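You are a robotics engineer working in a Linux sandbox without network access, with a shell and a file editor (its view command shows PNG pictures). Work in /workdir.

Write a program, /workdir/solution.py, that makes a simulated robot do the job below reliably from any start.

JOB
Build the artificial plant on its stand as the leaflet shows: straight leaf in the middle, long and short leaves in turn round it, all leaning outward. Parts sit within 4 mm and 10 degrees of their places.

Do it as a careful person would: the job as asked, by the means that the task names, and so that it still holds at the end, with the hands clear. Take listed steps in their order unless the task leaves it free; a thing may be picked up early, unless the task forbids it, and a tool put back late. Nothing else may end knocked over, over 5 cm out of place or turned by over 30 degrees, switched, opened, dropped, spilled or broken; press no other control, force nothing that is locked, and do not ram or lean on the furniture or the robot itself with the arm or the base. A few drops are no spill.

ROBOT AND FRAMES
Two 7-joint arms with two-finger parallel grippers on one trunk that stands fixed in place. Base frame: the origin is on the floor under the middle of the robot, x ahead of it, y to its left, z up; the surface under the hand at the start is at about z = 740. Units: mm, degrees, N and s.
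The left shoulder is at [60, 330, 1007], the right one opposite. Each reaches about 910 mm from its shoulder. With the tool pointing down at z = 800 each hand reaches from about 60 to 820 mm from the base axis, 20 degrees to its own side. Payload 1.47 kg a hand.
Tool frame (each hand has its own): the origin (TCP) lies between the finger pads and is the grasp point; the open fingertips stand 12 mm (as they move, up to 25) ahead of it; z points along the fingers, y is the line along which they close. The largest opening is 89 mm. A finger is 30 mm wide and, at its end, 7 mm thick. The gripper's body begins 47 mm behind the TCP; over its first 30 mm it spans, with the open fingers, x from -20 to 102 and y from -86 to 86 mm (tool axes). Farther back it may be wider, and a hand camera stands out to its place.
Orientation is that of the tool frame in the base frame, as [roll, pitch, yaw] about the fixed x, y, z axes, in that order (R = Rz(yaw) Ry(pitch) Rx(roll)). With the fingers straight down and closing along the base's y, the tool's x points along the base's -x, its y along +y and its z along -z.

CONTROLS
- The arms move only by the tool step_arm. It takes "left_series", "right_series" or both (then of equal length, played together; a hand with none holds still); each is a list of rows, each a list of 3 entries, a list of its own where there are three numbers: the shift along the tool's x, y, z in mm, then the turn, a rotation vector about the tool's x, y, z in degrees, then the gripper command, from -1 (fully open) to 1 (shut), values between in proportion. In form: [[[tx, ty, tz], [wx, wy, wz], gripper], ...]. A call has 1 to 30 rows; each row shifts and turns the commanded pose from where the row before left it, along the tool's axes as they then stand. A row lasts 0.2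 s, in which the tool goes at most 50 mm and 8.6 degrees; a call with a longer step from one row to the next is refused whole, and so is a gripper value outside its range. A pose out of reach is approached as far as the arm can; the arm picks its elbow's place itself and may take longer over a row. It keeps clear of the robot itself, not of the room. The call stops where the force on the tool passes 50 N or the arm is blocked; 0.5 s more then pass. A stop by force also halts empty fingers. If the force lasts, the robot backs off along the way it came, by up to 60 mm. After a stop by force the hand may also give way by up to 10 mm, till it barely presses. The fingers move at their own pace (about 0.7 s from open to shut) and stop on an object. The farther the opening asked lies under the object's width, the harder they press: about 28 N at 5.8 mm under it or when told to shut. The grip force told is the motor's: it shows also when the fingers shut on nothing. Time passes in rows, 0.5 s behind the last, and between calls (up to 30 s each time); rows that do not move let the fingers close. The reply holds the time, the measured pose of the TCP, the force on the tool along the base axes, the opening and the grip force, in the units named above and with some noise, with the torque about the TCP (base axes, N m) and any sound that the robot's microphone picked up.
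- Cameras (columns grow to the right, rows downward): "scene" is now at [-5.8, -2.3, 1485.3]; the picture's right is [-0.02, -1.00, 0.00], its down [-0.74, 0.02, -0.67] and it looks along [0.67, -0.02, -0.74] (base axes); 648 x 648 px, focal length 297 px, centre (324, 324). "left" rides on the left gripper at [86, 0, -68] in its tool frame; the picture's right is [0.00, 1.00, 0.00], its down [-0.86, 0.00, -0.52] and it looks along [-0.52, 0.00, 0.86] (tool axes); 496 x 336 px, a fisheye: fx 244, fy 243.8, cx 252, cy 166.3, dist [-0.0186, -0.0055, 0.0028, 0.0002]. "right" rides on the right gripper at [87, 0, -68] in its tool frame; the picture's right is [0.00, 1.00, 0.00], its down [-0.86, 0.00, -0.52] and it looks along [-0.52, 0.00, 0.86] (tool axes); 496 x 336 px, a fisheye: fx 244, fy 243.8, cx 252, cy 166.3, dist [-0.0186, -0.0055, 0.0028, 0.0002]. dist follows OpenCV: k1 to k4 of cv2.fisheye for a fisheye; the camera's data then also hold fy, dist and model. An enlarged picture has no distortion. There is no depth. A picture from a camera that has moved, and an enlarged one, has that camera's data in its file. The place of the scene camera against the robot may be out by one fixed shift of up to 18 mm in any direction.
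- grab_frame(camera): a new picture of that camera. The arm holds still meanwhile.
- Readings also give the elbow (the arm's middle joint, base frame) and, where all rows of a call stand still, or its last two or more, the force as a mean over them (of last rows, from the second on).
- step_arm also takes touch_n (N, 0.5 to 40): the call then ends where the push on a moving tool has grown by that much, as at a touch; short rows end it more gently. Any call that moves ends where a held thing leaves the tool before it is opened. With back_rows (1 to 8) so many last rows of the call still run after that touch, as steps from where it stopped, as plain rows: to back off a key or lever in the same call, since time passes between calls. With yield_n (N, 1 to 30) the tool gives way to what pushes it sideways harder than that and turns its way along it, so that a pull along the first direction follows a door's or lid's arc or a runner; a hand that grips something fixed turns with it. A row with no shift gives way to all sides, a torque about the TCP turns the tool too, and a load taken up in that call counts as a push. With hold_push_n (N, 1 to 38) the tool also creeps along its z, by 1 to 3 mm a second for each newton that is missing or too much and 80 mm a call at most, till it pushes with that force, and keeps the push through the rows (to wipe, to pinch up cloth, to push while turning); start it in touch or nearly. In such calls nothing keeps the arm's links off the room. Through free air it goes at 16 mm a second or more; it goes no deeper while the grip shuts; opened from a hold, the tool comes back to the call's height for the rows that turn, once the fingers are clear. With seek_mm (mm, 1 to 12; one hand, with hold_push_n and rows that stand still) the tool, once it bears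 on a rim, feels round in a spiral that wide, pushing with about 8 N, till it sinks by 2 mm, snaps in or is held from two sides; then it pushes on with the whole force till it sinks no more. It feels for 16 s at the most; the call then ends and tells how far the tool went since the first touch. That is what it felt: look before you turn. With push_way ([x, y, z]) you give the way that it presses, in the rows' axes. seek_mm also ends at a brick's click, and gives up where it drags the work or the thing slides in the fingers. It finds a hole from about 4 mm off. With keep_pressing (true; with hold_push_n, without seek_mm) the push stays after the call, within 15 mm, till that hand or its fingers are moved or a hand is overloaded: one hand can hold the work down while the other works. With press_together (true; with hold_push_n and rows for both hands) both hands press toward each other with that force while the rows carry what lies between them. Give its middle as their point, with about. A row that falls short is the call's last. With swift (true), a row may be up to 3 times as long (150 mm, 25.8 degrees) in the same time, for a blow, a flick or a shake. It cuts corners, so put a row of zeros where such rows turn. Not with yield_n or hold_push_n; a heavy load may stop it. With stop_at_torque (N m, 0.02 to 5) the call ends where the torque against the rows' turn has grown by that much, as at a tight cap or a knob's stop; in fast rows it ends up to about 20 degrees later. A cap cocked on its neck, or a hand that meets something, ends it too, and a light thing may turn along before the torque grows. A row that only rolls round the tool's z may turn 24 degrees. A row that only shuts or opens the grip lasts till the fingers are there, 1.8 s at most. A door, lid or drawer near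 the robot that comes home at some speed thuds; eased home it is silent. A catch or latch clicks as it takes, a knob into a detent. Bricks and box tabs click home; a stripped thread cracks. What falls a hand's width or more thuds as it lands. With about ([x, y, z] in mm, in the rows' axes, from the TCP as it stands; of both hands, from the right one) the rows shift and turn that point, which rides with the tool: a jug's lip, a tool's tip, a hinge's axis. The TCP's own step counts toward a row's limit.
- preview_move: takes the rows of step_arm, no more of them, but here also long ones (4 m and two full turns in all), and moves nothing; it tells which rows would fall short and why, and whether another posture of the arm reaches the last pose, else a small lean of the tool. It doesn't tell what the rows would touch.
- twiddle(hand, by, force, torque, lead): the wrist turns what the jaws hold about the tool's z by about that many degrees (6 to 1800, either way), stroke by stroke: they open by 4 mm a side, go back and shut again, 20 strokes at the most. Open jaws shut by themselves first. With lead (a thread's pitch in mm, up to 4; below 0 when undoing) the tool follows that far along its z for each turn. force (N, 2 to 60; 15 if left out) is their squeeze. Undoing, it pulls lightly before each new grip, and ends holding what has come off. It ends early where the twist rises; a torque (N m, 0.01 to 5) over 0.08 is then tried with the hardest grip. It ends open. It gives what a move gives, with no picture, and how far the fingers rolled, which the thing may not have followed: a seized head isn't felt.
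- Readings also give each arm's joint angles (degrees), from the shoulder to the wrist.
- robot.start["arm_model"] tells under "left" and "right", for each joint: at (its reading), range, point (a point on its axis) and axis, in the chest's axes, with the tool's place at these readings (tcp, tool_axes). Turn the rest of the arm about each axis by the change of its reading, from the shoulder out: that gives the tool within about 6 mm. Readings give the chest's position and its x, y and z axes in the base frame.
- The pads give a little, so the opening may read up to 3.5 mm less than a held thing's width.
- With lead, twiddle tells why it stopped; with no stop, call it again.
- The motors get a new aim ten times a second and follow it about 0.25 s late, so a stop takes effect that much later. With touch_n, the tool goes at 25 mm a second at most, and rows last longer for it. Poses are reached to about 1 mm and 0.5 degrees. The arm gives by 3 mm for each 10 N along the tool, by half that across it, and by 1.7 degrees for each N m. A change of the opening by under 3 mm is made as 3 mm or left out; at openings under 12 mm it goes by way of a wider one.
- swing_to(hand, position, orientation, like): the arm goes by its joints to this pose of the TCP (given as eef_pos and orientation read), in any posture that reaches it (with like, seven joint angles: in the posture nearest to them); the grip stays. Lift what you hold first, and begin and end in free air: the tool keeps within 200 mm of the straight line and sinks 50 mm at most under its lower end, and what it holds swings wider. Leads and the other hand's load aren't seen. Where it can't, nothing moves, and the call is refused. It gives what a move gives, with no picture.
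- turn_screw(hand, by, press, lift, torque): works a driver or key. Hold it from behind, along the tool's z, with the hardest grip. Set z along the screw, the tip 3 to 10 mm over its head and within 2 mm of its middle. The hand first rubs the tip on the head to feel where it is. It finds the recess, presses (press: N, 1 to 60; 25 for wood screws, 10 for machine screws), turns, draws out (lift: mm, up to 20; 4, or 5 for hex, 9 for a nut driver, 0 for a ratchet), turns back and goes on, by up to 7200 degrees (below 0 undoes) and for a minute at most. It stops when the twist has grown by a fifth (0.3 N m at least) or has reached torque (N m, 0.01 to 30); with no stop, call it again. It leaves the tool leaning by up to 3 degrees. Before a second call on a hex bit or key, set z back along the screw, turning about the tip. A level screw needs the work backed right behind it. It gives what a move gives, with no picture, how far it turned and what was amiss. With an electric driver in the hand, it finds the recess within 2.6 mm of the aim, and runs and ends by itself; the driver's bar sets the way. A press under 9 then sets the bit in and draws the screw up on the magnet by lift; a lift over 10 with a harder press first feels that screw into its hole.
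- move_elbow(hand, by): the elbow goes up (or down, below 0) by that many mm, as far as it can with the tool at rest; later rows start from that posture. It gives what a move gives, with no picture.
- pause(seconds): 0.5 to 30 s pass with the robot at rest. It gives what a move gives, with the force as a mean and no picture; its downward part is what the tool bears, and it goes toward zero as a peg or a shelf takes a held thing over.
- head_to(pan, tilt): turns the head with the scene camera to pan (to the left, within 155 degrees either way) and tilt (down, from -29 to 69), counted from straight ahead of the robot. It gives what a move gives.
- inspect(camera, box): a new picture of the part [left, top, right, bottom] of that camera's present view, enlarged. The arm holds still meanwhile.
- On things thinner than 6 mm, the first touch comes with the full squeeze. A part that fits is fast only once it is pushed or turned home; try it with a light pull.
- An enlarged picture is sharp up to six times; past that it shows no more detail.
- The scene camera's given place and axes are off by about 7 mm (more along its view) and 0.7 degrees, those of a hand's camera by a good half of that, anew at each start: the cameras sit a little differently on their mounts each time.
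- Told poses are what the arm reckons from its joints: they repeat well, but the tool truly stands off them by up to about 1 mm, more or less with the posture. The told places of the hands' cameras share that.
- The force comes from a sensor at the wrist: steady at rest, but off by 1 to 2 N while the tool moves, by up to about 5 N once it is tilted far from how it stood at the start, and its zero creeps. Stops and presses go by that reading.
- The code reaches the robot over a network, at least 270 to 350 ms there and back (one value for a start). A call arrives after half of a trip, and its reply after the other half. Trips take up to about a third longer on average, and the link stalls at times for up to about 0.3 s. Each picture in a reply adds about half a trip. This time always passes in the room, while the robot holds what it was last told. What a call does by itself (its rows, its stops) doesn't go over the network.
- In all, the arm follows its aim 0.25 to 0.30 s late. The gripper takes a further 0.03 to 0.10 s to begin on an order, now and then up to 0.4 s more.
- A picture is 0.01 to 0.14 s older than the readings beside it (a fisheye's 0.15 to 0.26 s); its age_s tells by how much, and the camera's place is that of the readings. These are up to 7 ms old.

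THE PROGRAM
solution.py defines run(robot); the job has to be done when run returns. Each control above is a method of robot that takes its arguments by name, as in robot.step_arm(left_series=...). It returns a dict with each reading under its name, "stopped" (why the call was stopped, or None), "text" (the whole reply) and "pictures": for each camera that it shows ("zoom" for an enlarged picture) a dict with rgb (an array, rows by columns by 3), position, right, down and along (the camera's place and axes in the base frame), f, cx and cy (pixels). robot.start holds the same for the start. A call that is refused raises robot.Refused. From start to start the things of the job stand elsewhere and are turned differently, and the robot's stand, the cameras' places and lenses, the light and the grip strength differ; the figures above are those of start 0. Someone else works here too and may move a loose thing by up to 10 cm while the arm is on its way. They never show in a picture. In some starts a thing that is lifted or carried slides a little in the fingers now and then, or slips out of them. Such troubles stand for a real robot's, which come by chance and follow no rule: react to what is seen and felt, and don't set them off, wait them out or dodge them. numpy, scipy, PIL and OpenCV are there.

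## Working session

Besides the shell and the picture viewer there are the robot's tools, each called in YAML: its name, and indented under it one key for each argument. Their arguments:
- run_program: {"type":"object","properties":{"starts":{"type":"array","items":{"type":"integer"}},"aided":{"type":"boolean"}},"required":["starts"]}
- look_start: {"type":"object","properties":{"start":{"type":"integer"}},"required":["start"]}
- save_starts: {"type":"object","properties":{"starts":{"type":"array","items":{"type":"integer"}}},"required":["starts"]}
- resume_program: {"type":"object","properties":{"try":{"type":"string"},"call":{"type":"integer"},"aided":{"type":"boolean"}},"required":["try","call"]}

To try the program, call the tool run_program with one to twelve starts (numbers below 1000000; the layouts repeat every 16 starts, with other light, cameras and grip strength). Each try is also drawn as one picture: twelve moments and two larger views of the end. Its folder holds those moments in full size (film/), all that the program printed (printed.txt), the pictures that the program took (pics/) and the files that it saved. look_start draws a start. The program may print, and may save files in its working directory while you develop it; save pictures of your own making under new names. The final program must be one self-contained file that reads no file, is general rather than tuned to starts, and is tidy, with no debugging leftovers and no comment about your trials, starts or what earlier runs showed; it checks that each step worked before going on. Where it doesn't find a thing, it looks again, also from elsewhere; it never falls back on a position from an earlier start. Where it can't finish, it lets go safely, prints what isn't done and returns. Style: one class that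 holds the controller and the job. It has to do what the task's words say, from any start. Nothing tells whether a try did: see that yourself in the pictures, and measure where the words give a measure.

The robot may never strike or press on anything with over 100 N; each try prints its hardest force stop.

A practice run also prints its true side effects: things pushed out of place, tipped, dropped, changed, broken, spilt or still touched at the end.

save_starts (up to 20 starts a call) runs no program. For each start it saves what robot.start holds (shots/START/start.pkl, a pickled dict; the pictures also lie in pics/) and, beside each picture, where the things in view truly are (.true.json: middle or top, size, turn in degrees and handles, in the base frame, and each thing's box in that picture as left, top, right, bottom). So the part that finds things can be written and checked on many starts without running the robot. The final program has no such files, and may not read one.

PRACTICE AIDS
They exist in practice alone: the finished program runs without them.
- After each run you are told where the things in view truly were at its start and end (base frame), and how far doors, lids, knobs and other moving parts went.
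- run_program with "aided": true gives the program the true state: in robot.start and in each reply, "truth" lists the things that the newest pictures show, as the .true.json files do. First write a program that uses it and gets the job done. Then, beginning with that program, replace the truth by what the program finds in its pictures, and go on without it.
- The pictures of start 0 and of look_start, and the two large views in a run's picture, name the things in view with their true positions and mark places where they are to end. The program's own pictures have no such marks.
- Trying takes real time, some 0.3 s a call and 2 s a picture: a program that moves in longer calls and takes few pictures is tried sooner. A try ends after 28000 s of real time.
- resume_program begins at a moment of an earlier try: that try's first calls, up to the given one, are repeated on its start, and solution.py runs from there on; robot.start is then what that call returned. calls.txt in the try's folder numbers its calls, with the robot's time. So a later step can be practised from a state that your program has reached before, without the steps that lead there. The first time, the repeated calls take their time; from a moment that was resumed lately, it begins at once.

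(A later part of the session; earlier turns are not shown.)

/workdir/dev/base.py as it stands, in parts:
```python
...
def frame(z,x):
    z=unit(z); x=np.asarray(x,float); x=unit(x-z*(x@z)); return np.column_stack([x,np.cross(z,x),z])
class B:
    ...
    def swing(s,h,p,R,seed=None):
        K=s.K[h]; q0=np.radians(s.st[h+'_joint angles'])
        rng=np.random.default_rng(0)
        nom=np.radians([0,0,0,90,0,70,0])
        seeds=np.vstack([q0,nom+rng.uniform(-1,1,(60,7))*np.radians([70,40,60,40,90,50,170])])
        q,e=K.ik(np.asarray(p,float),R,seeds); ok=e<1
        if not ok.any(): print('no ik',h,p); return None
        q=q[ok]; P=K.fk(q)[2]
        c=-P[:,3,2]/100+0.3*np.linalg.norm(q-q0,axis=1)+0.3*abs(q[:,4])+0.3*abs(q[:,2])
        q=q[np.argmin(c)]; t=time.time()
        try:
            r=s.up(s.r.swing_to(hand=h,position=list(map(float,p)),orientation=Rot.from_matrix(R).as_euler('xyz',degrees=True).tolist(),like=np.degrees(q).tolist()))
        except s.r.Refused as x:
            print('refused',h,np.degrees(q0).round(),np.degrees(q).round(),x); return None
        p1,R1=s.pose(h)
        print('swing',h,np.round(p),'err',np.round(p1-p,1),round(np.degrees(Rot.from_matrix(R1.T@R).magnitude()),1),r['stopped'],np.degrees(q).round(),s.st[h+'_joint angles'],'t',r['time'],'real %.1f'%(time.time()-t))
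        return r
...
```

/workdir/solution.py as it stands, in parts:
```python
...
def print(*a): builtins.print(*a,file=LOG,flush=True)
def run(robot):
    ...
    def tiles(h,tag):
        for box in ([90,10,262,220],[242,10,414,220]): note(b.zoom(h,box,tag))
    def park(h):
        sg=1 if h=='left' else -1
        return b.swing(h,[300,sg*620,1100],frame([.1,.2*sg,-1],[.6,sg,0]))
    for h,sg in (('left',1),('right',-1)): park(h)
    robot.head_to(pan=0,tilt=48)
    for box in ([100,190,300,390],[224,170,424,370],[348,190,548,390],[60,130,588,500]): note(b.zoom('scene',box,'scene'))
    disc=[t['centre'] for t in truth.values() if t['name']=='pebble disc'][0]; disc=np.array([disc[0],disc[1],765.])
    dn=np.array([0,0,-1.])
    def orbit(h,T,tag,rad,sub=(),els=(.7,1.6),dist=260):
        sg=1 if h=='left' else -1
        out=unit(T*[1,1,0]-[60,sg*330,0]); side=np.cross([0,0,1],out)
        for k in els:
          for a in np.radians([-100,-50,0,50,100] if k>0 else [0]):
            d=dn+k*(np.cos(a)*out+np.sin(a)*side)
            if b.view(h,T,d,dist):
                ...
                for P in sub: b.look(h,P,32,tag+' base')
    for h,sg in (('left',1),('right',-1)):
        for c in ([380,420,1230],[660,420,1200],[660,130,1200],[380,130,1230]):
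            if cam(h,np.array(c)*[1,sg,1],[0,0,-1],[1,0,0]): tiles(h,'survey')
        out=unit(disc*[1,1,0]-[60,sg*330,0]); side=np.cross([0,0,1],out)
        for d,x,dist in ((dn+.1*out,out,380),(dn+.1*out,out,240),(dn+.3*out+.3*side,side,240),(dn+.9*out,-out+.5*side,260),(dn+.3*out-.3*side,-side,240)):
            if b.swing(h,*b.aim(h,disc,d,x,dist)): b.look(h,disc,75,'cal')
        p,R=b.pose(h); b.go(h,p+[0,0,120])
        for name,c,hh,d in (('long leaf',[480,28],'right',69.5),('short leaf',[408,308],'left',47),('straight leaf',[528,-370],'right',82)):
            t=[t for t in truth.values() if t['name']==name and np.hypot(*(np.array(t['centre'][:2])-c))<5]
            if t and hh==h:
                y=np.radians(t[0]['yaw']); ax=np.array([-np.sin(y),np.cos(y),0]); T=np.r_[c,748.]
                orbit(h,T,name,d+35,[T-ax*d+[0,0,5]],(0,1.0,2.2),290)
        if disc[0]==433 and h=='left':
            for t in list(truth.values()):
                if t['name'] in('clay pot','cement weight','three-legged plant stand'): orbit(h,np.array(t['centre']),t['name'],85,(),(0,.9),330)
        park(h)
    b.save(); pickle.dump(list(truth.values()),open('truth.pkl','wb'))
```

View /tmp/s.png

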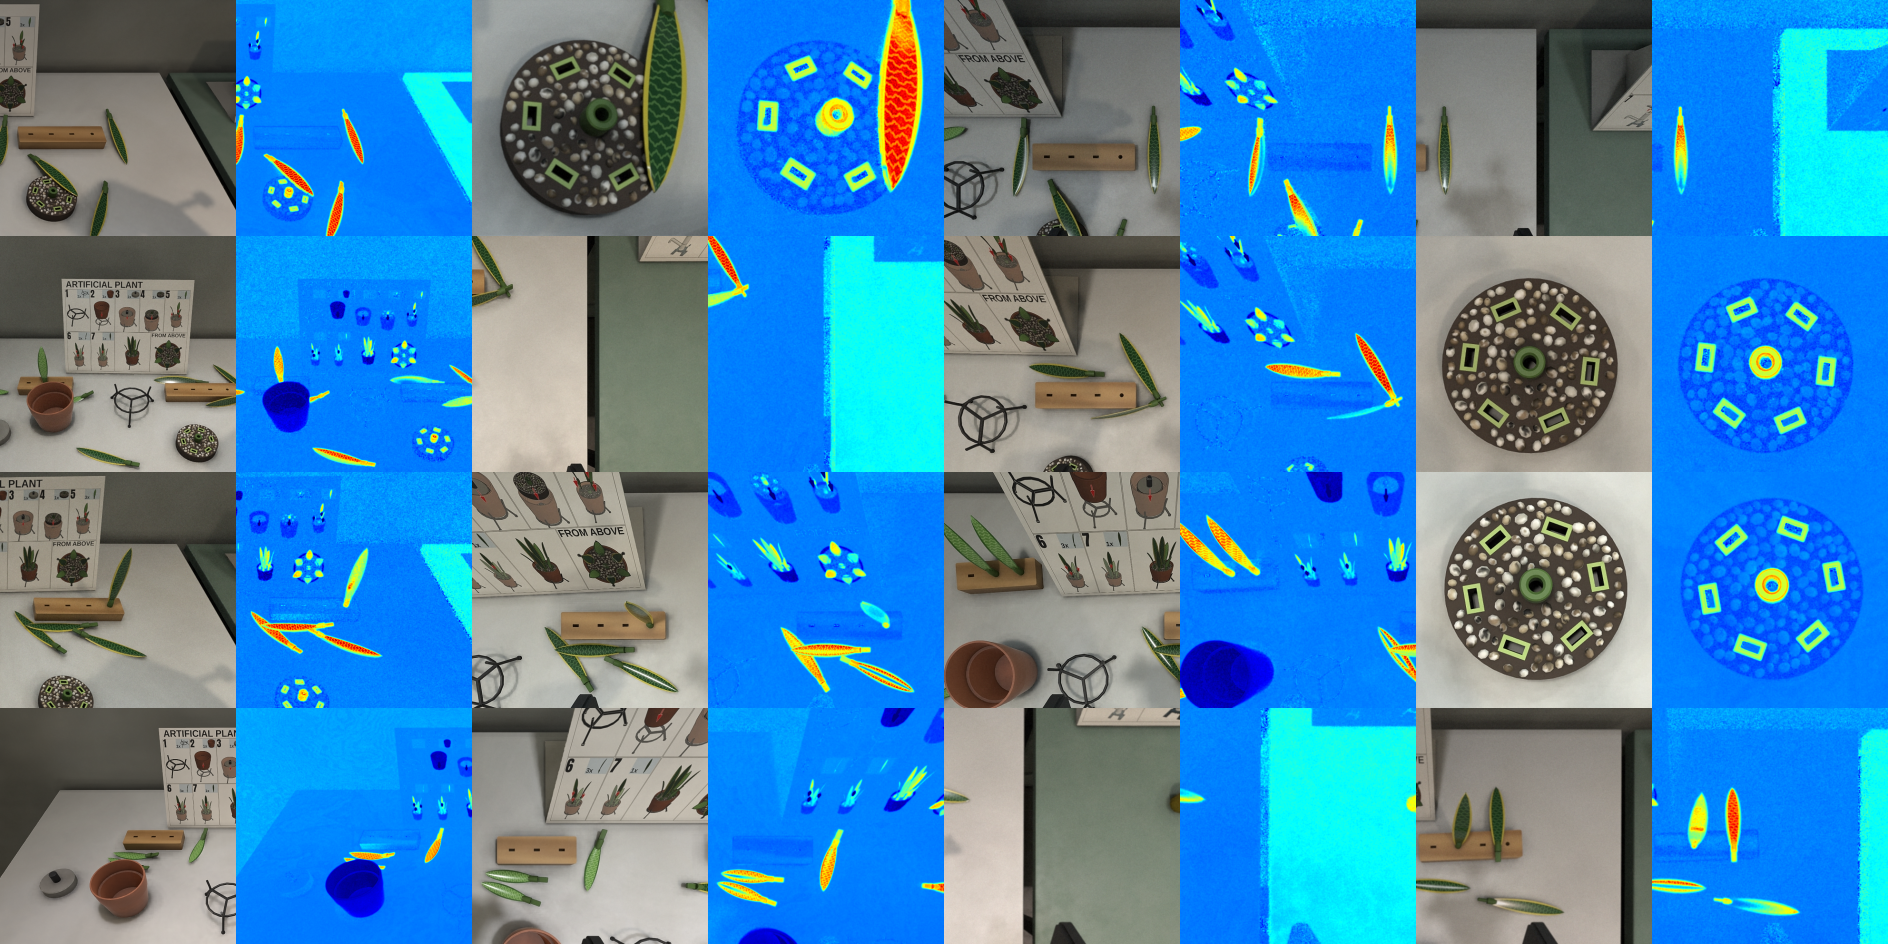

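```bash
cd /workdir; cat > dev/p0_geo.py <<'E'
"""Builds the artificial plant: stand, pot, weight, pebble disc, then seven leaves.

Lengths are in mm and angles in radians; a pose is a 4 x 4 matrix in the base frame.
"""
import cv2
import numpy as np
from scipy import ndimage
from scipy.spatial import cKDTree
from scipy.spatial.transform import Rotation

X, Y, Z = np.eye(3)
DEG = np.pi / 180
TABLE = 740.0
SIDE = {"left": 1.0, "right": -1.0}
OTHER = {"left": "right", "right": "left"}


def unit(v):
    v = np.asarray(v, float)
    return v / np.maximum(np.linalg.norm(v, axis=-1, keepdims=True), 1e-12)


def pose(place=(0, 0, 0), turn=(0, 0, 0)):
    """A pose from a place and a rotation vector or matrix."""
    T = np.eye(4)
    T[:3, :3] = turn if np.ndim(turn) == 2 else cv2.Rodrigues(np.array(turn, float))[0]
    T[:3, 3] = place
    return T


def facing(place, z, x):
    """A pose whose z axis is z and whose x axis is as near to x as it can be."""
    z = unit(z)
    y = unit(np.cross(z, x))
    return pose(place, np.column_stack([np.cross(y, z), y, z]))


def inverse(T):
    return pose(-T[:3, :3].T @ T[:3, 3], T[:3, :3].T)


def apply(T, points):
    return np.asarray(points) @ T[:3, :3].T + T[:3, 3]


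def shifted(T, by):
    return pose(by) @ T


def turn_of(T):
    return Rotation.from_matrix(T[:3, :3]).as_rotvec()


def heading(angle):
    return np.array([np.cos(angle), np.sin(angle), 0.0])


def yaw_of(T):
    return np.arctan2(T[1, 0], T[0, 0])


def grid(*axes):
    return np.stack(np.meshgrid(*axes, indexing="ij"), -1).reshape(-1, len(axes)).astype(float)


def circle(radius, height, count=24):
    a = np.arange(count) * 2 * np.pi / count
    return np.column_stack([radius * np.cos(a), radius * np.sin(a), np.full(count, float(height))])


def loft(rings):
    """The convex edges of the solid through these rings, each as middle and two face normals."""
    rings = np.asarray(rings, float)
    ahead = np.roll(rings, -1, 1)
    sides = unit(np.cross(ahead[1:] - rings[:-1], rings[1:] - ahead[:-1]))
    caps = unit(np.cross(rings, ahead).sum(1))[:, None] + np.zeros_like(rings)
    faces = np.concatenate([-caps[:1], sides, caps[-1:]])
    edges = np.concatenate([
        np.concatenate([(rings[1:] + rings[:-1]) / 2, np.roll(sides, 1, 1), sides, rings[1:] - rings[:-1]], -1),
        np.concatenate([(rings + ahead) / 2, faces[1:], faces[:-1], ahead - rings], -1)]).reshape(-1, 4, 3)
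    return edges[(np.cross(edges[:, 1], edges[:, 2]) * unit(edges[:, 3])).sum(1) > 1e-3, :3]


def painted(points, outward):
    """Edges of a patch of colour on a level face, in the form that loft gives."""
    return np.stack([points, 0.02 * outward + Z, 0.02 * outward - Z], 1)


def placed(T, edges):
    edges = edges @ T[:3, :3].T
    edges[:, 0] += T[:3, 3]
    return edges
E
cat > /tmp/v.py <<'E'
exec(open('/workdir/dev/p0_geo.py').read())
import pickle
np.set_printoptions(suppress=True,precision=2,linewidth=160)
def mk(z):
    L=np.log(cv2.GaussianBlur(z['rgb'].astype(np.float32),(0,0),.7)+12)
    g=2.5*L[...,1]-1.5*L[...,0]-L[...,2]
    return dict(hand=z['cam'],told=pose(z['position'],Rotation.from_matrix(np.column_stack([z['right'],z['down'],z['along']])).as_matrix()),f=z['f'],c=np.array([z['cx'],z['cy']]),
      green=np.clip((g-.1)/.45,0,1),red=np.clip(-g/.3,0,1),dark=-L.mean(2),rgb=z['rgb'],tag=z['tag'],truth=z['truth'])
FIX={h:np.eye(4) for h in('left','right','scene')}; FS={h:1. for h in FIX}; OFF=-0.5
def cam(v): return v['told']@FIX[v['hand']]
def proj(v,P):
    q=apply(inverse(cam(v)),P); return q[...,:2]/np.maximum(q[...,2:],1)*v['f']*FS[v['hand']]+v['c']+OFF
def sample(v,key,P):
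    uv=proj(v,P).astype(np.float32)
    return cv2.remap(v[key],uv,None,cv2.INTER_LINEAR,borderValue=np.nan)
def outline(v,E):
    ray=unit(E[:,0]-cam(v)[:3,3]); a=(E[:,1]*ray).sum(1); b=(E[:,2]*ray).sum(1); k=a*b<0
    return E[k,0],unit(E[k,1]*abs(b[k,None])+E[k,2]*abs(a[k,None])),k
def edges(v,key,E,r):
    P,m,k=outline(v,E); s=np.linspace(-r,r,17)
    F=sample(v,key,P[:,None]+m[:,None]*s[:,None])
    D=np.nan_to_num(F[:,:-2]-F[:,2:]); i=np.argmax(D*(1-.5*(s[1:-1]/r)**2),1)
    W=np.maximum(D,0)**2*(abs(np.arange(15)-i[:,None])<=2)
    off=(W*s[1:-1]).sum(1)/(W.sum(1)+1e-9); st=np.nan_to_num(F[np.arange(len(i)),np.maximum(i-1,0)]-F[np.arange(len(i)),np.minimum(i+3,16)])
    return P,m,off,np.clip(st,0,1),k
def fit(E,T,views,key,radii,slack):
    for r in radii:
        W=placed(T,E); c=T[:3,3]
        P,m,off,st=[np.concatenate(a) for a in zip(*[edges(v,key,W,r)[:4] for v in views])]
        J=np.hstack([m,np.cross(P-c,m)])*slack; d=np.zeros(6)
        for _ in range(3):
            w=st**2/(1+((off-J@d)/(r/4))**2)
            d=np.linalg.solve(J.T@(J*w[:,None])+np.eye(6)*(r/4)**2,J.T@(w*off))
        d=d*slack; T=pose(c+d[:3],pose(turn=d[3:])[:3,:3]@T[:3,:3])
    return T,np.mean(st*(abs(off)<r/2))
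def frames(R=40,a=9.5,b=6):
    u=np.linspace(-.7,.7,5); P=[];N=[]
    for k in range(6):
        T=pose(turn=Z*k*60*DEG)
        for n,t,dn,dt in((X,Y,b,a),(-X,Y,b,a),(Y,X,a,b),(-Y,X,a,b)):
            P.append(apply(T,R*X+n*dn+t*dt*u[:,None])); N.append(np.tile(T[:3,:3]@n,(5,1)))
    return painted(np.vstack(P),np.vstack(N))
def load(s,run='008'): return [mk(z) for z in pickle.load(open(f'/workdir/runs/{run}_start{s}/shots.pkl','rb'))]
def truth(s): return pickle.load(open(f'/workdir/runs/008_start{s}/truth.pkl','rb'))
def draw(v,W,im=None,col=(0,0,255),k=1):
    im=cv2.resize(v['rgb'][...,::-1],None,fx=k,fy=k) if im is None else im
    for p in proj(v,outline(v,W)[0]):
        if abs(p).max()<3000: cv2.circle(im,tuple(np.int32((p+.5)*k*16-8).tolist()),12,col,-1,cv2.LINE_AA,4)
    return im
def calibrate(s,V,geo=(40,9.5,6),scale=False,verbose=True):
    for h in FIX: FIX[h]=np.eye(4); FS[h]=1.
    t=[t for t in truth(s) if t['name']=='pebble disc'][0]; E=frames(*geo)
    V=[v for v in V if v['tag']=='cal']; obs=[]
    for v in V:
        T0=pose([*t['centre'][:2],765],Z*t['yaw']*DEG)
        best=max((fit(E,shifted(T0,[dx,dy,0]),[v],'green',[5,3,2],np.array([5,5,5,0,0,.1])) for dx in(-5,0,5) for dy in(-5,0,5)),key=lambda a:a[1])
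        T,sc=fit(E,best[0],[v],'green',[2,1.5,1,1,1],np.array([5,5,5,.05,.05,.1]))
        P,m,off,st,k=edges(v,'green',placed(T,E),1); w=st>.5
        obs.append(proj(v,apply(T,circle(geo[0],0,6))))
    from scipy.optimize import least_squares
    def res(x):
        FIX['left']=pose(x[4:7],x[7:10]); FIX['right']=pose(x[10:13],x[13:16]); FS['left'],FS['right']=1+x[16:18]*scale
        P=apply(pose(x[:3],Z*x[3]),circle(geo[0],0,6)); r=[]
        for v,o in zip(V,obs):
            e=(proj(v,P)-o)/v['f']*np.linalg.norm(cam(v)[:3,3]-x[:3]); r+=[e.mean(0)/.6,(e-e.mean(0)).ravel()/.15]
        return np.concatenate(r+[x[4:7]/4,x[7:10]/.01,x[10:13]/4,x[13:16]/.01,x[16:18]/.02])
    o=least_squares(res,np.r_[t['centre'][:2],765,t['yaw']*DEG,np.zeros(14)]); x=o.x; r=res(x)[:14*len(V)].reshape(-1,14)
    if verbose: print(s,'disc',x[:3]-[*t['centre'][:2],765],round(x[3]/DEG-t['yaw'],1),'L',x[4:7],x[7:10]/DEG,'R',x[10:13],x[13:16]/DEG,x[16:]*100,'rms %.2f %.2f'%(.6*r[:,:2].std(),.15*r[:,2:].std()),'sz %.2f %.2f'%(off[w&(np.arange(120)%20<10)].mean(),off[w&(np.arange(120)%20>=10)].mean()))
    return pose(x[:3],Z*x[3])
E
cat > /tmp/t.py <<'E'
exec(open('/tmp/v.py').read())
for s in (0,1,2,3,5,7,10,12,14,15):
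    V=load(s); calibrate(s,V)
for s in (0,2,3,5):
    V=load(s); calibrate(s,V,scale=True)
E
python /tmp/t.py
```

```text
0 disc [-1.51  3.95  2.94] -0.5 L [ 13.53 -27.12  -2.18] [-5.49 -2.6  -0.77] R [-4.73  4.02  0.63] [0.95 1.18 1.08] [0. 0.] rms 4.04 1.41 sz -0.04 0.14
1 disc [ 4.16 -2.24  6.7 ] 1.5 L [ 13.2   -7.7  -11.65] [-1.25 -2.65 -2.16] R [-1.68 -5.15 -0.19] [-0.29  0.59 -2.5 ] [0. 0.] rms 3.26 0.91 sz -0.02 -0.23
2 disc [-2.42 -1.41  4.7 ] 0.9 L [-10.33   1.57  -1.94] [ 0.5   2.62 -3.33] R [-25.04   5.93  -8.68] [ 0.83  5.25 -1.36] [0. 0.] rms 4.11 1.27 sz -0.07 -0.30
3 disc [-0.3   2.03 13.02] -1.2 L [ -6.5   25.29 -12.61] [ 4.7   1.03 -0.12] R [  2.99  -0.22 -16.02] [-0.28 -0.46  1.25] [0. 0.] rms 5.42 1.09 sz 0.00 -0.13
5 disc [-2.84 -1.33  6.14] 0.3 L [-10.89   9.73  -4.41] [2.03 2.58 0.13] R [ 1.37 -7.14 -6.38] [-1.82 -1.1  -2.06] [0. 0.] rms 3.99 1.16 sz 0.07 -0.09
7 disc [ 2.47 -2.19 -3.77] -1.6 L [8.17 3.31 2.99] [ 1.24 -1.64  1.93] R [ 13.83 -10.02  -1.46] [-2.07 -2.34  2.05] [0. 0.] rms 4.33 1.00 sz nan 0.05
10 disc [-0.37 -1.77  1.56] -0.2 L [-3.82 18.97  0.39] [ 4.11  0.34 -2.66] R [23.2   4.83 -2.94] [ 0.56 -4.43 -0.84] [0. 0.] rms 5.57 1.78 sz 0.25 -0.02
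12 disc [-1.07 -1.24  0.89] 0.2 L [-5.69 -1.4  -0.17] [ 0.78  0.95 -0.7 ] R [  2.41 -10.57  -0.49] [-2.65 -1.03  1.48] [0. 0.] rms 3.35 0.52 sz -0.66 -0.05
14 disc [-1.54 -0.64  9.13] -0.3 L [ -1.76  -6.4  -11.6 ] [-1.12  0.78  2.06] R [-11.98   9.78 -10.31] [1.59 2.64 1.22] [0. 0.] rms 3.67 1.29 sz 0.17 0.14
15 disc [-1.89  2.63  5.65] 0.9 L [  8.24 -11.51  -8.88] [-1.46 -1.45 -0.48] R [-5.47  2.11 -4.24] [ 0.69  0.83 -0.71] [0. 0.] rms 3.48 0.54 sz 0.02 nan
0 disc [-1.38  3.61  4.38] -0.4 L [ 12.46 -22.84  27.44] [-5.14 -2.63 -0.87] R [-4.53  4.54  7.61] [1.09 1.21 0.97] [-12.18  -3.23] rms 3.70 1.34 sz -0.04 0.14
2 disc [-2.63 -1.09  6.44] 1.0 L [-9.74  2.02  5.38] [ 0.6   2.61 -3.42] R [-22.1    6.41  16.56] [ 1.01  5.12 -1.42] [ -3.53 -10.33] rms 3.93 1.22 sz -0.07 -0.30
3 disc [-0.38  1.93 14.26] -1.2 L [-5.74 24.49  4.73] [ 4.84  0.94 -0.21] R [  3.18   0.14 -13.44] [-0.21 -0.49  1.17] [-7.1  -1.41] rms 5.31 1.07 sz 0.00 -0.13
5 disc [-2.84 -1.41  7.47] 0.1 L [-9.48  9.97 20.68] [2.28 2.54 0.28] R [ 1.6  -6.19  5.16] [-1.69 -1.18 -1.92] [-10.29  -4.97] rms 3.69 1.10 sz 0.07 -0.09<string>:68: RuntimeWarning: Mean of empty slice.
numpy/_core/_methods.py:144: RuntimeWarning: invalid value encountered in scalar divide
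  ret = ret.dtype.type(ret / rcount)
```

```bash
cd /workdir; cat > /tmp/t.py <<'E'
exec(open('/tmp/v.py').read())
def back(v,uv,z):
    C=cam(v); d=np.c_[(np.asarray(uv,float)-v['c']-OFF)/v['f'],np.ones(len(uv))]@C[:3,:3].T
    return C[:3,3]+d*((z-C[2,3])/d[:,2:])
V=[v for v in load(2) if v['tag']=='cal']
for v in V[:3]+V[5:8]:
    cs,hi=cv2.findContours(np.uint8(v['green']>.5),cv2.RETR_CCOMP,cv2.CHAIN_APPROX_NONE)
    o=[]
    for c,h in zip(cs,hi[0]):
        if len(c)<30: continue
        P=back(v,c[:,0],765)[:,:2].astype(np.float32); (x,y),(a,b),an=cv2.minAreaRect(P); o.append([x,y,max(a,b),min(a,b),h[3]<0])
    o=np.array(o); f=o[(o[:,4]==1)&(o[:,3]<15)]; c=f[:,:2].mean(0); 
    print(c,np.linalg.norm(f[:,:2]-c,axis=1),np.sort(np.degrees(np.arctan2(*(f[:,:2]-c).T[::-1]))%60),f[:,2:4].mean(0),np.median(o[o[:,4]==0][:,2:4],0),o[(o[:,4]==1)&(o[:,3]>15)][:,2:4].ravel())
E
python /tmp/t.py
```

```text
[ 527.89 -229.12] [40.1  40.08 40.09 40.05 40.08 40.08] [35.64 35.66 35.66 35.67 35.67 35.72] [18.79 11.76] [12.16  5.52] [22.11 21.61]
[ 527.31 -227.84] [40.06 40.05 40.03 40.03 40.06 40.05] [35.6  35.61 35.61 35.62 35.63 35.64] [18.8  11.82] [11.98  5.42] [22.63 21.86]
[ 528.44 -221.62] [40.34 40.19 40.26 40.23 40.25 40.38] [35.47 35.48 35.5  35.54 35.56 35.7 ] [19.02 11.96] [11.96  4.91] [28.68 22.17]
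[ 517.47 -222.66] [38.94 38.93 38.92 38.93 38.93 38.93] [36.18 36.18 36.2  36.2  36.22 36.23] [18.23 11.4 ] [12.    5.32] [21.1 20.8]
[ 518.08 -222.82] [38.28 38.29 38.28 38.29 38.25 38.25] [36.16 36.19 36.2  36.22 36.22 36.25] [17.98 11.32] [11.43  5.24] [21.   20.94]
[ 521.84 -231.56] [38.   37.98 37.98 37.99 38.03 37.98] [36.1  36.13 36.13 36.15 36.19 36.23] [17.99 11.34] [11.27  4.74] [26.49 20.87]
```

```bash
cd /workdir; python - <<'E'
s=open('/tmp/v.py').read()
s=s.replace("Z*t['yaw']*DEG)\n","Z*(t['yaw']+30)*DEG)\n").replace("765,t['yaw']*DEG,np.zeros(14)]","765,(t['yaw']+30)*DEG,np.zeros(15)]").replace("x[3]/DEG-t['yaw']","x[3]/DEG-t['yaw']-30")
s=s.replace("circle(geo[0],0,6)); r=[]","circle(geo[0]+x[18],0,6)); r=[]").replace("x[16:18]/.02])","x[16:18]/.02,x[18:]/FREE])").replace("x[16:]*100,","x[16:18]*100,x[18:],").replace("geo=(40,9.5,6)","geo=(39,9.25,5.85)").replace("OFF=-0.5","OFF=-0.5; FREE=1e-3")
open('/tmp/v.py','w').write(s)
E
cat > /tmp/t.py <<'E'
exec(open('/tmp/v.py').read())
FREE=10
for s in (0,1,2,3,5,7,10,12,14,15):
    V=load(s); calibrate(s,V)
for s in (0,2,3,5):
    V=load(s); calibrate(s,V,scale=True)
E
python /tmp/t.py
```

```text
0 disc [ 1.43 -0.57  0.4 ] 0.2 L [-0.29  0.06  0.18] [-0.27 -0.18  0.17] R [-4.16 -2.37 -2.16] [-0.29  0.35  0.17] [0. 0.] [1.06] rms 0.58 0.04 sz -0.05 -0.04
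1 disc [ 0.54  0.41 -0.62] 0.3 L [-1.24 -0.45  6.17] [ 0.12 -0.31 -0.07] R [ 4.04 -3.99 -3.3 ] [-0.1   0.09 -0.2 ] [0. 0.] [1.07] rms 0.42 0.04 sz -0.05 -0.03
2 disc [ 0.61  0.38 -1.27] 0.1 L [-0.26  3.58  1.04] [-0.28 -0.04 -0.54] R [ 4.13 -4.7  -8.61] [ 0.24 -0.12  0.09] [0. 0.] [0.98] rms 0.39 0.03 sz -0.03 -0.03
3 disc [-1.12  0.4   0.59] 0.1 L [ 2.06  2.84 -5.18] [0.24 0.39 0.05] R [-1.92  0.76  1.26] [-0.35  0.06  0.36] [0. 0.] [0.98] rms 0.66 0.04 sz -0.06 -0.04
5 disc [0.35 0.9  0.07] 0.2 L [-4.85  2.96 -2.18] [ 0.07 -0.34 -0.35] R [-0.82 -0.86 -6.62] [ 0.23  0.04 -0.22] [0. 0.] [0.87] rms 0.43 0.03 sz -0.00 0.02
7 disc [ 0.82  0.2  -0.18] 0.3 L [  1.83  -1.86 -10.64] [-0.08 -0.04 -0.1 ] R [-4.04  0.56  8.65] [-0.2  -0.41 -0.39] [0. 0.] [0.94] rms 0.20 0.03 sz -0.03 -0.02
10 disc [ 0.08  0.01 -1.36] 0.2 L [ 2.86 -1.62 -0.74] [0.1  0.09 0.15] R [-0.15 -4.48 -1.54] [ 0.46 -0.56  0.11] [0. 0.] [0.95] rms 0.59 0.05 sz 0.04 0.05
12 disc [0.28 0.02 1.78] 0.3 L [-2.42 -0.7   7.  ] [ 0.29  0.   -0.29] R [-0.39  0.19  3.5 ] [-0.39 -0.11  0.14] [0. 0.] [1.13] rms 0.59 0.03 sz -0.06 -0.06
14 disc [ 1.17 -0.3  -1.85] 0.0 L [0.7  0.09 4.67] [-0.07 -0.05 -0.28] R [-2.62  0.33  1.5 ] [ 0.15 -0.52 -0.3 ] [0. 0.] [1.15] rms 0.43 0.04 sz 0.12 0.12
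15 disc [ 0.03 -0.29 -0.54] -0.1 L [ 1.74 -1.51  7.37] [-0.08 -0.02  0.11] R [-0.13  5.52  3.68] [-0.   -0.16 -0.21] [0. 0.] [1.] rms 0.60 0.04 sz 0.02 0.03
0 disc [ 1.43 -0.56  0.39] 0.2 L [-0.29  0.04 -0.41] [-0.28 -0.18  0.17] R [-4.15 -2.35 -1.54] [-0.29  0.35  0.17] [0.49 0.01] [0.96] rms 0.59 0.04 sz -0.05 -0.04
2 disc [ 0.61  0.39 -1.27] 0.1 L [-0.26  3.57  0.56] [-0.29 -0.04 -0.54] R [ 4.13 -4.68 -8.1 ] [ 0.24 -0.12  0.09] [ 0.12 -0.25] [1.01] rms 0.39 0.03 sz -0.03 -0.03
3 disc [-1.12  0.39  0.6 ] 0.1 L [ 2.05  2.85 -4.55] [0.24 0.4  0.05] R [-1.93  0.74  0.64] [-0.35  0.06  0.36] [-0.39  0.09] [1.04] rms 0.66 0.03 sz -0.06 -0.04
5 disc [0.35 0.9  0.06] 0.2 L [-4.85  2.96 -2.45] [ 0.07 -0.34 -0.35] R [-0.82 -0.85 -6.32] [ 0.23  0.04 -0.22] [0.25 0.03] [0.81] rms 0.43 0.03 sz -0.00 0.02
```

```bash
cd /workdir; sed -i 's/geo=(39,9.25,5.85)/geo=(40,9.45,5.95)/' /tmp/v.py; cat > /tmp/shape.py <<'E'
exec(open('/tmp/v.py').read())
import sys
from scipy.interpolate import CubicSpline
U=np.array([0,.1,.2,.35,.5,.65,.8,.9,1])
def rawloft(rings):
    rings = np.asarray(rings, float); ahead = np.roll(rings, -1, 1)
    sides = unit(np.cross(ahead[1:] - rings[:-1], rings[1:] - ahead[:-1]))
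    caps = unit(np.cross(rings, ahead).sum(1))[:, None] + np.zeros_like(rings)
    faces = np.concatenate([-caps[:1], sides, caps[-1:]])
    return np.concatenate([np.concatenate([(rings[1:] + rings[:-1]) / 2, np.roll(sides, 1, 1), sides, rings[1:] - rings[:-1]], -1),
        np.concatenate([(rings + ahead) / 2, faces[1:], faces[:-1], ahead - rings], -1)]).reshape(-1, 4, 3)
def rect(a,b,h):
    u=np.array([-1,-.33,.33]); o=np.ones(3)
    return np.c_[np.r_[o*a,-u*a,-o*a,u*a],np.r_[u*b,o*b,-u*b,-o*b],np.full(12,h)]
names='pa pb pl ch cr h1 h2 r2 top y0 y1 y2 y3 cup0 cup1 cup2 th'.split()+['w%d'%i for i in range(9)]
def build(x,rnd):
    pa,pb,pl,ch,cr,h1,h2,r2,top,y0,y1,y2,y3,c0,c1,c2,th=x[:17]
    hs=np.linspace(-pl+1.5,0,8)
    peg=[circle(pa-ch,-pl,24)]+[circle(pa,h,24) for h in hs] if rnd else [rect(pa-ch,pb-ch,-pl)]+[rect(pa,pb,h) for h in hs]
    col=[circle(cr,h) for h in np.linspace(0,h1,5)]+[circle(cr+(r2-cr)*k,h1+(h2-h1)*k) for k in(.33,.66,1)]
    u=np.linspace(0,1,41); w=CubicSpline(U,x[17:])(u); z=12+(top-12)*u; y=y0+y1*u+y2*u**2+y3*u**3
    t=unit(np.c_[0*u,np.gradient(y),np.gradient(z)]); n=np.cross(t,X); cup=c0*(1-u)**2+2*c1*u*(1-u)+c2*u*u
    s=np.array([1,.5,0,-.5,-1]); s=np.r_[s,-s]; sd=np.r_[np.ones(5),-np.ones(5)]
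    bl=np.c_[0*u,y,z][:,None]+X*(w[:,None]*s)[...,None]+n[:,None]*(cup[:,None]*(1-s*s)+sd*th/2)[...,None]
    return np.concatenate([rawloft(peg),rawloft(col),rawloft(bl)])
def go(s,name,c,top,lean,tilt):
    V=load(s); calibrate(s,V); V=[v for v in V if v['tag'].startswith(name)]; rnd=name[:2]=='st'
    t=[t for t in truth(s) if t['name']==name and np.hypot(*(np.array(t['centre'][:2])-c))<5][0]
    y=t['yaw']*DEG; ax=np.array([-np.sin(y),np.cos(y),0]); zz=ax*np.sin(tilt*DEG)+Z*np.cos(tilt*DEG)
    T=facing(t['centre'],zz,np.cross(Z,zz)); T=T@pose([0,-(lean+7.5)/2+7.5 if lean>7 else 0,-(top+22)/2+22])
    x=np.r_[4.5 if rnd else 5.8,2.5,22,.7,7.5,13,24,4.5,top,0,lean*.4,lean*.6,0,1,3*(1 if lean else 1),0,2,7,10.5,13,15.5,16,14.5,10.5,6,.7]
    x0=x.copy(); sh=np.zeros((len(V)//2,3)); T0=T.copy()
    T,sc=fit(build(x,rnd)[:,:3],T,V,'green',[8,6,4,3],np.array([5,5,5,.1,.1,.1]))
    for r in (4,4,3,3,2,2,1.5,1.5,1,1,1,1):
        B=build(x,rnd); keep=(np.cross(B[:,1],B[:,2])*unit(B[:,3])).sum(1)>1e-3; E=B[keep,:3]
        dP=np.stack([(build(x+1e-3*e,rnd)[keep,0]-E[:,0])/1e-3 for e in np.eye(len(x))],-1); dP=np.einsum('ij,njk->nik',T[:3,:3],dP)
        Js=[];os=[];ws=[]
        for i,v in enumerate(V):
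            P,m,off,st,k=edges(v,'green',placed(shifted(T,sh[i//2]),E),r)
            S=np.zeros((len(P),len(sh),3)); S[:,i//2]=m
            Js.append(np.hstack([m,np.cross(P-T[:3,3],m),np.einsum('ni,nik->nk',m,dP[k]),S.reshape(len(P),-1)])); os.append(off); ws.append(st**2*(3 if i%2 else 1))
        J=np.vstack(Js);off=np.concatenate(os);st=np.concatenate(ws)
        pr=np.r_[np.zeros(6)+1e-3,np.ones(len(x))/3**2,np.ones(sh.size)/.5**2]*.3; cur=np.r_[np.zeros(6),x-x0,sh.ravel()]; d=np.zeros(len(pr))
        for _ in range(4):
            w=st/(1+((off-J@d)/(r/4))**2); d=np.linalg.solve(J.T@(J*w[:,None])+np.diag(pr),J.T@(w*off)-pr*cur)
        T=pose(T[:3,3]+d[:3],pose(turn=d[3:6])[:3,:3]@T[:3,:3]); x=x+d[6:6+len(x)]; sh+=d[6+len(x):].reshape(-1,3)
    print(name,len(V),'rms',np.sqrt((w*off**2).sum()/w.sum()).round(3),'shift',sh.std().round(2),'tilt',np.degrees(np.arccos(T[2,2])).round(1),'yup',T[2,1].round(2),T[:3,3]); print(' '.join(f'{a}={b:.2f}' for a,b in zip(names,x)))
    Pm=build(x,rnd)[:,0]; print('size',np.ptp(Pm,axis=0),'low',apply(T,Pm)[:,2].min())
    return [cv2.resize(draw(v,placed(shifted(T,sh[i//2]),E)),(400,400)) for i,v in enumerate(V) if i in(0,1,len(V)-5,len(V)-1)]
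ims=[go(2,'long leaf',[480,28],161,31,102),go(5,'short leaf',[408,308],116,39,110),go(5,'straight leaf',[528,-370],186,0,92)]
cv2.imwrite('/tmp/s.png',np.vstack([np.hstack(i) for i in ims]))
E
python /tmp/shape.py
```

```text
2 disc [ 0.61  0.39 -1.26] 0.1 L [-0.25  3.57  1.03] [-0.29 -0.05 -0.55] R [ 4.14 -4.72 -8.62] [ 0.23 -0.12  0.08] [-0.  0.] [0.] rms 0.39 0.03 sz 0.01 0.01
long leaf 22 rms 0.121 shift 0.19 tilt 101.9 yup 0.98 [456.74 -37.96 749.53]
pa=5.54 pb=1.98 pl=22.72 ch=0.35 cr=7.42 h1=13.82 h2=21.94 r2=4.44 top=159.52 y0=-1.73 y1=10.08 y2=18.92 y3=1.69 cup0=-3.72 cup1=3.30 cup2=2.87 th=0.69 w0=7.43 w1=10.34 w2=12.79 w3=15.32 w4=16.18 w5=15.21 w6=11.94 w7=8.08 w8=0.49
size [ 32.35  39.08 182.24] low 739.5325076153731
5 disc [0.35 0.9  0.  ] 0.2 L [-4.79  2.99 -2.79] [ 0.07 -0.35 -0.34] R [-0.81 -0.93 -7.34] [ 0.22  0.04 -0.2 ] [-0.  0.] [-0.] rms 0.44 0.03 sz 0.04 0.04
short leaf 20 rms 0.139 shift 0.61 tilt 110.3 yup 0.94 [376.75 271.4  752.22]
pa=5.70 pb=1.76 pl=22.58 ch=0.23 cr=7.44 h1=19.14 h2=25.97 r2=9.62 top=114.76 y0=-1.49 y1=13.36 y2=24.37 y3=1.93 cup0=1.05 cup1=3.33 cup2=1.79 th=0.97 w0=7.06 w1=9.21 w2=11.55 w3=13.98 w4=14.88 w5=13.89 w6=10.78 w7=7.19 w8=0.19
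size [ 29.76  49.34 137.34] low 734.3558072878179
5 disc [0.35 0.9  0.  ] 0.2 L [-4.79  2.99 -2.79] [ 0.07 -0.35 -0.34] R [-0.81 -0.93 -7.34] [ 0.22  0.04 -0.2 ] [-0.  0.] [-0.] rms 0.44 0.03 sz 0.04 0.04
straight leaf 22 rms 0.111 shift 0.24 tilt 92.4 yup 1.0 [ 599.68 -330.77  747.76]
pa=3.87 pb=2.50 pl=22.63 ch=1.50 cr=7.38 h1=13.67 h2=21.83 r2=4.59 top=184.44 y0=-1.45 y1=-3.41 y2=1.55 y3=3.47 cup0=8.89 cup1=-0.77 cup2=0.36 th=0.90 w0=7.33 w1=10.00 w2=12.37 w3=14.85 w4=15.68 w5=14.66 w6=11.26 w7=7.39 w8=0.31
size [ 31.36  14.98 207.09] low 739.2050125134829
```

View /tmp/s.png

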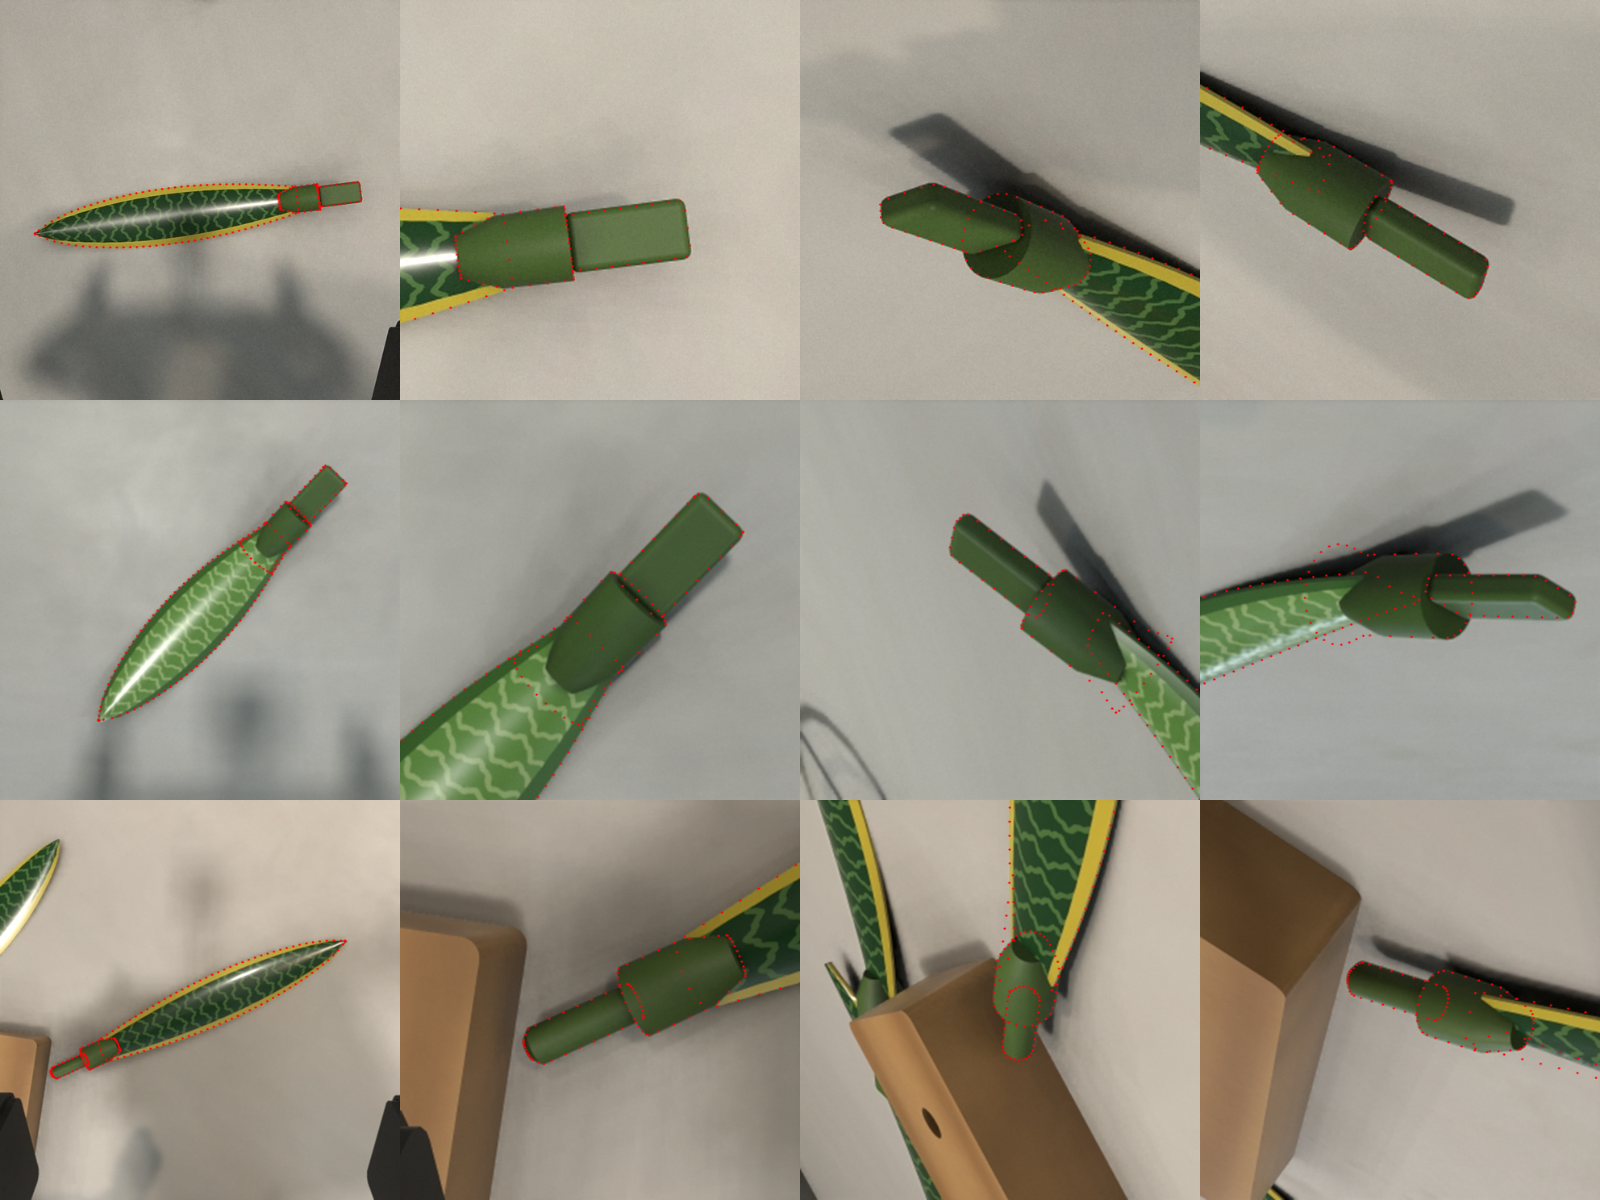

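```bash
cd /workdir
cat > /tmp/shape2.py <<'E'
exec(open('/tmp/shape.py').read().split("names=")[0])
def tube(a,b,r,n=6):
    T=facing(a,np.subtract(b,a),[.01,1,.02]); L=np.linalg.norm(np.subtract(b,a))
    return rawloft([apply(T,circle(r,h,10)) for h in np.linspace(0,L,n)])
def stand(x):
    R,h,rt,ht,rf,r=x; o=[]
    for k in range(3):
        d=heading(k*120*DEG+PH)
        o+=[tube(Z*h,d*R+Z*h,r),tube(d*R+Z*h,d*rt+Z*ht,r),tube(d*R+Z*h,d*rf+Z*3,r)]
    o+=[tube(heading(k*20*DEG+PH)*R+Z*h,heading((k+1)*20*DEG+PH)*R+Z*h,r,3) for k in range(18)]
    return np.concatenate(o)
def pot(x): return rawloft([circle(r,h,48) for r,h in zip(x[:6],[0,20,40,60,78,x[6]])])
def knob(x): return rawloft([circle(x[0],h) for h in np.linspace(x[1],x[2],6)])
V0=load(3); calibrate(3,V0)
for v in V0:
    L=-v['dark']; v['black']=np.clip((np.percentile(L,70)-L-.35)/.6,0,1)
def go(name,build,x,key,radii):
    V=[v for v in V0 if v['tag']==name]; t=[t for t in truth(3) if t['name']==name][0]
    T=pose([*t['centre'][:2],740],Z*t['yaw']*DEG); x=np.array(x,float); x0=x.copy()
    for r in radii:
        B=build(x); keep=(np.cross(B[:,1],B[:,2])*unit(B[:,3])).sum(1)>1e-3; E=B[keep,:3]
        dP=np.stack([(build(x+1e-3*e)[keep,0]-E[:,0])/1e-3 for e in np.eye(len(x))],-1); dP=np.einsum('ij,njk->nik',T[:3,:3],dP)
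        Js=[];os=[];ws=[]
        for i,v in enumerate(V):
            P,m,off,st,k=edges(v,key,placed(T,E),r)
            Js.append(np.hstack([m[:,:2],np.cross(P-T[:3,3],m)[:,2:],np.einsum('ni,nik->nk',m,dP[k])])); os.append(off); ws.append(st**2)
        J=np.vstack(Js);off=np.concatenate(os);st=np.concatenate(ws)
        pr=np.r_[1e-3,1e-3,10,np.ones(len(x))/5**2]*.3; cur=np.r_[np.zeros(3),x-x0]; d=np.zeros(len(pr))
        for _ in range(4):
            w=st/(1+((off-J@d)/(r/4))**2); d=np.linalg.solve(J.T@(J*w[:,None])+np.diag(pr),J.T@(w*off)-pr*cur)
        T=pose(T[:3,3]+[*d[:2],0],pose(turn=Z*d[2])[:3,:3]@T[:3,:3]); x=x+d[3:]
    print(name,len(V),'rms',np.sqrt((w*off**2).sum()/w.sum()).round(3),T[:3,3],yaw_of(T)/DEG,t['centre'],t['yaw'],x)
    return [cv2.resize(draw(v,placed(T,E)),(400,400)) for i,v in enumerate(V) if i in(0,2,len(V)-1)]
PH=-90*DEG
ims=[go('three-legged plant stand',stand,[56,45,62,70,76,2.5],'black',[8,8,6,6,5,4,3,3,2,2]),go('clay pot',pot,[50,54,58,62,65,66,98],'red',[6,6,4,4,3,2,2,1]),go('cement weight',knob,[10,24,52],'black',[6,6,4,4,3,2,2,1])]
cv2.imwrite('/tmp/s.png',np.vstack([np.hstack(i) for i in ims]))
E
python /tmp/shape2.py
```

```text
3 disc [-1.12  0.4   0.6 ] 0.1 L [ 2.05  2.85 -5.19] [0.24 0.39 0.06] R [-1.92  0.78  1.24] [-0.34  0.06  0.36] [0. 0.] [0.] rms 0.66 0.04 sz -0.01 0.00
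three-legged plant stand 6 rms 0.457 [525.81 122.93 740.  ] -82.03371368976495 [514.0, 121.0, 774.0] -82.0 [51.92 36.46 63.45 67.08 78.63  2.98]
clay pot 6 rms 0.21 [561.4  318.55 740.  ] 14.327219862270235 [562.0, 318.0, 789.0] 20.0 [50.24 54.01 57.64 62.33 64.52 65.79 97.57]
cement weight 6 rms 0.284 [649.07 545.24 740.  ] 25.421413119722505 [650.0, 546.0, 766.0] 70.0 [10.07 22.77 48.86]
```

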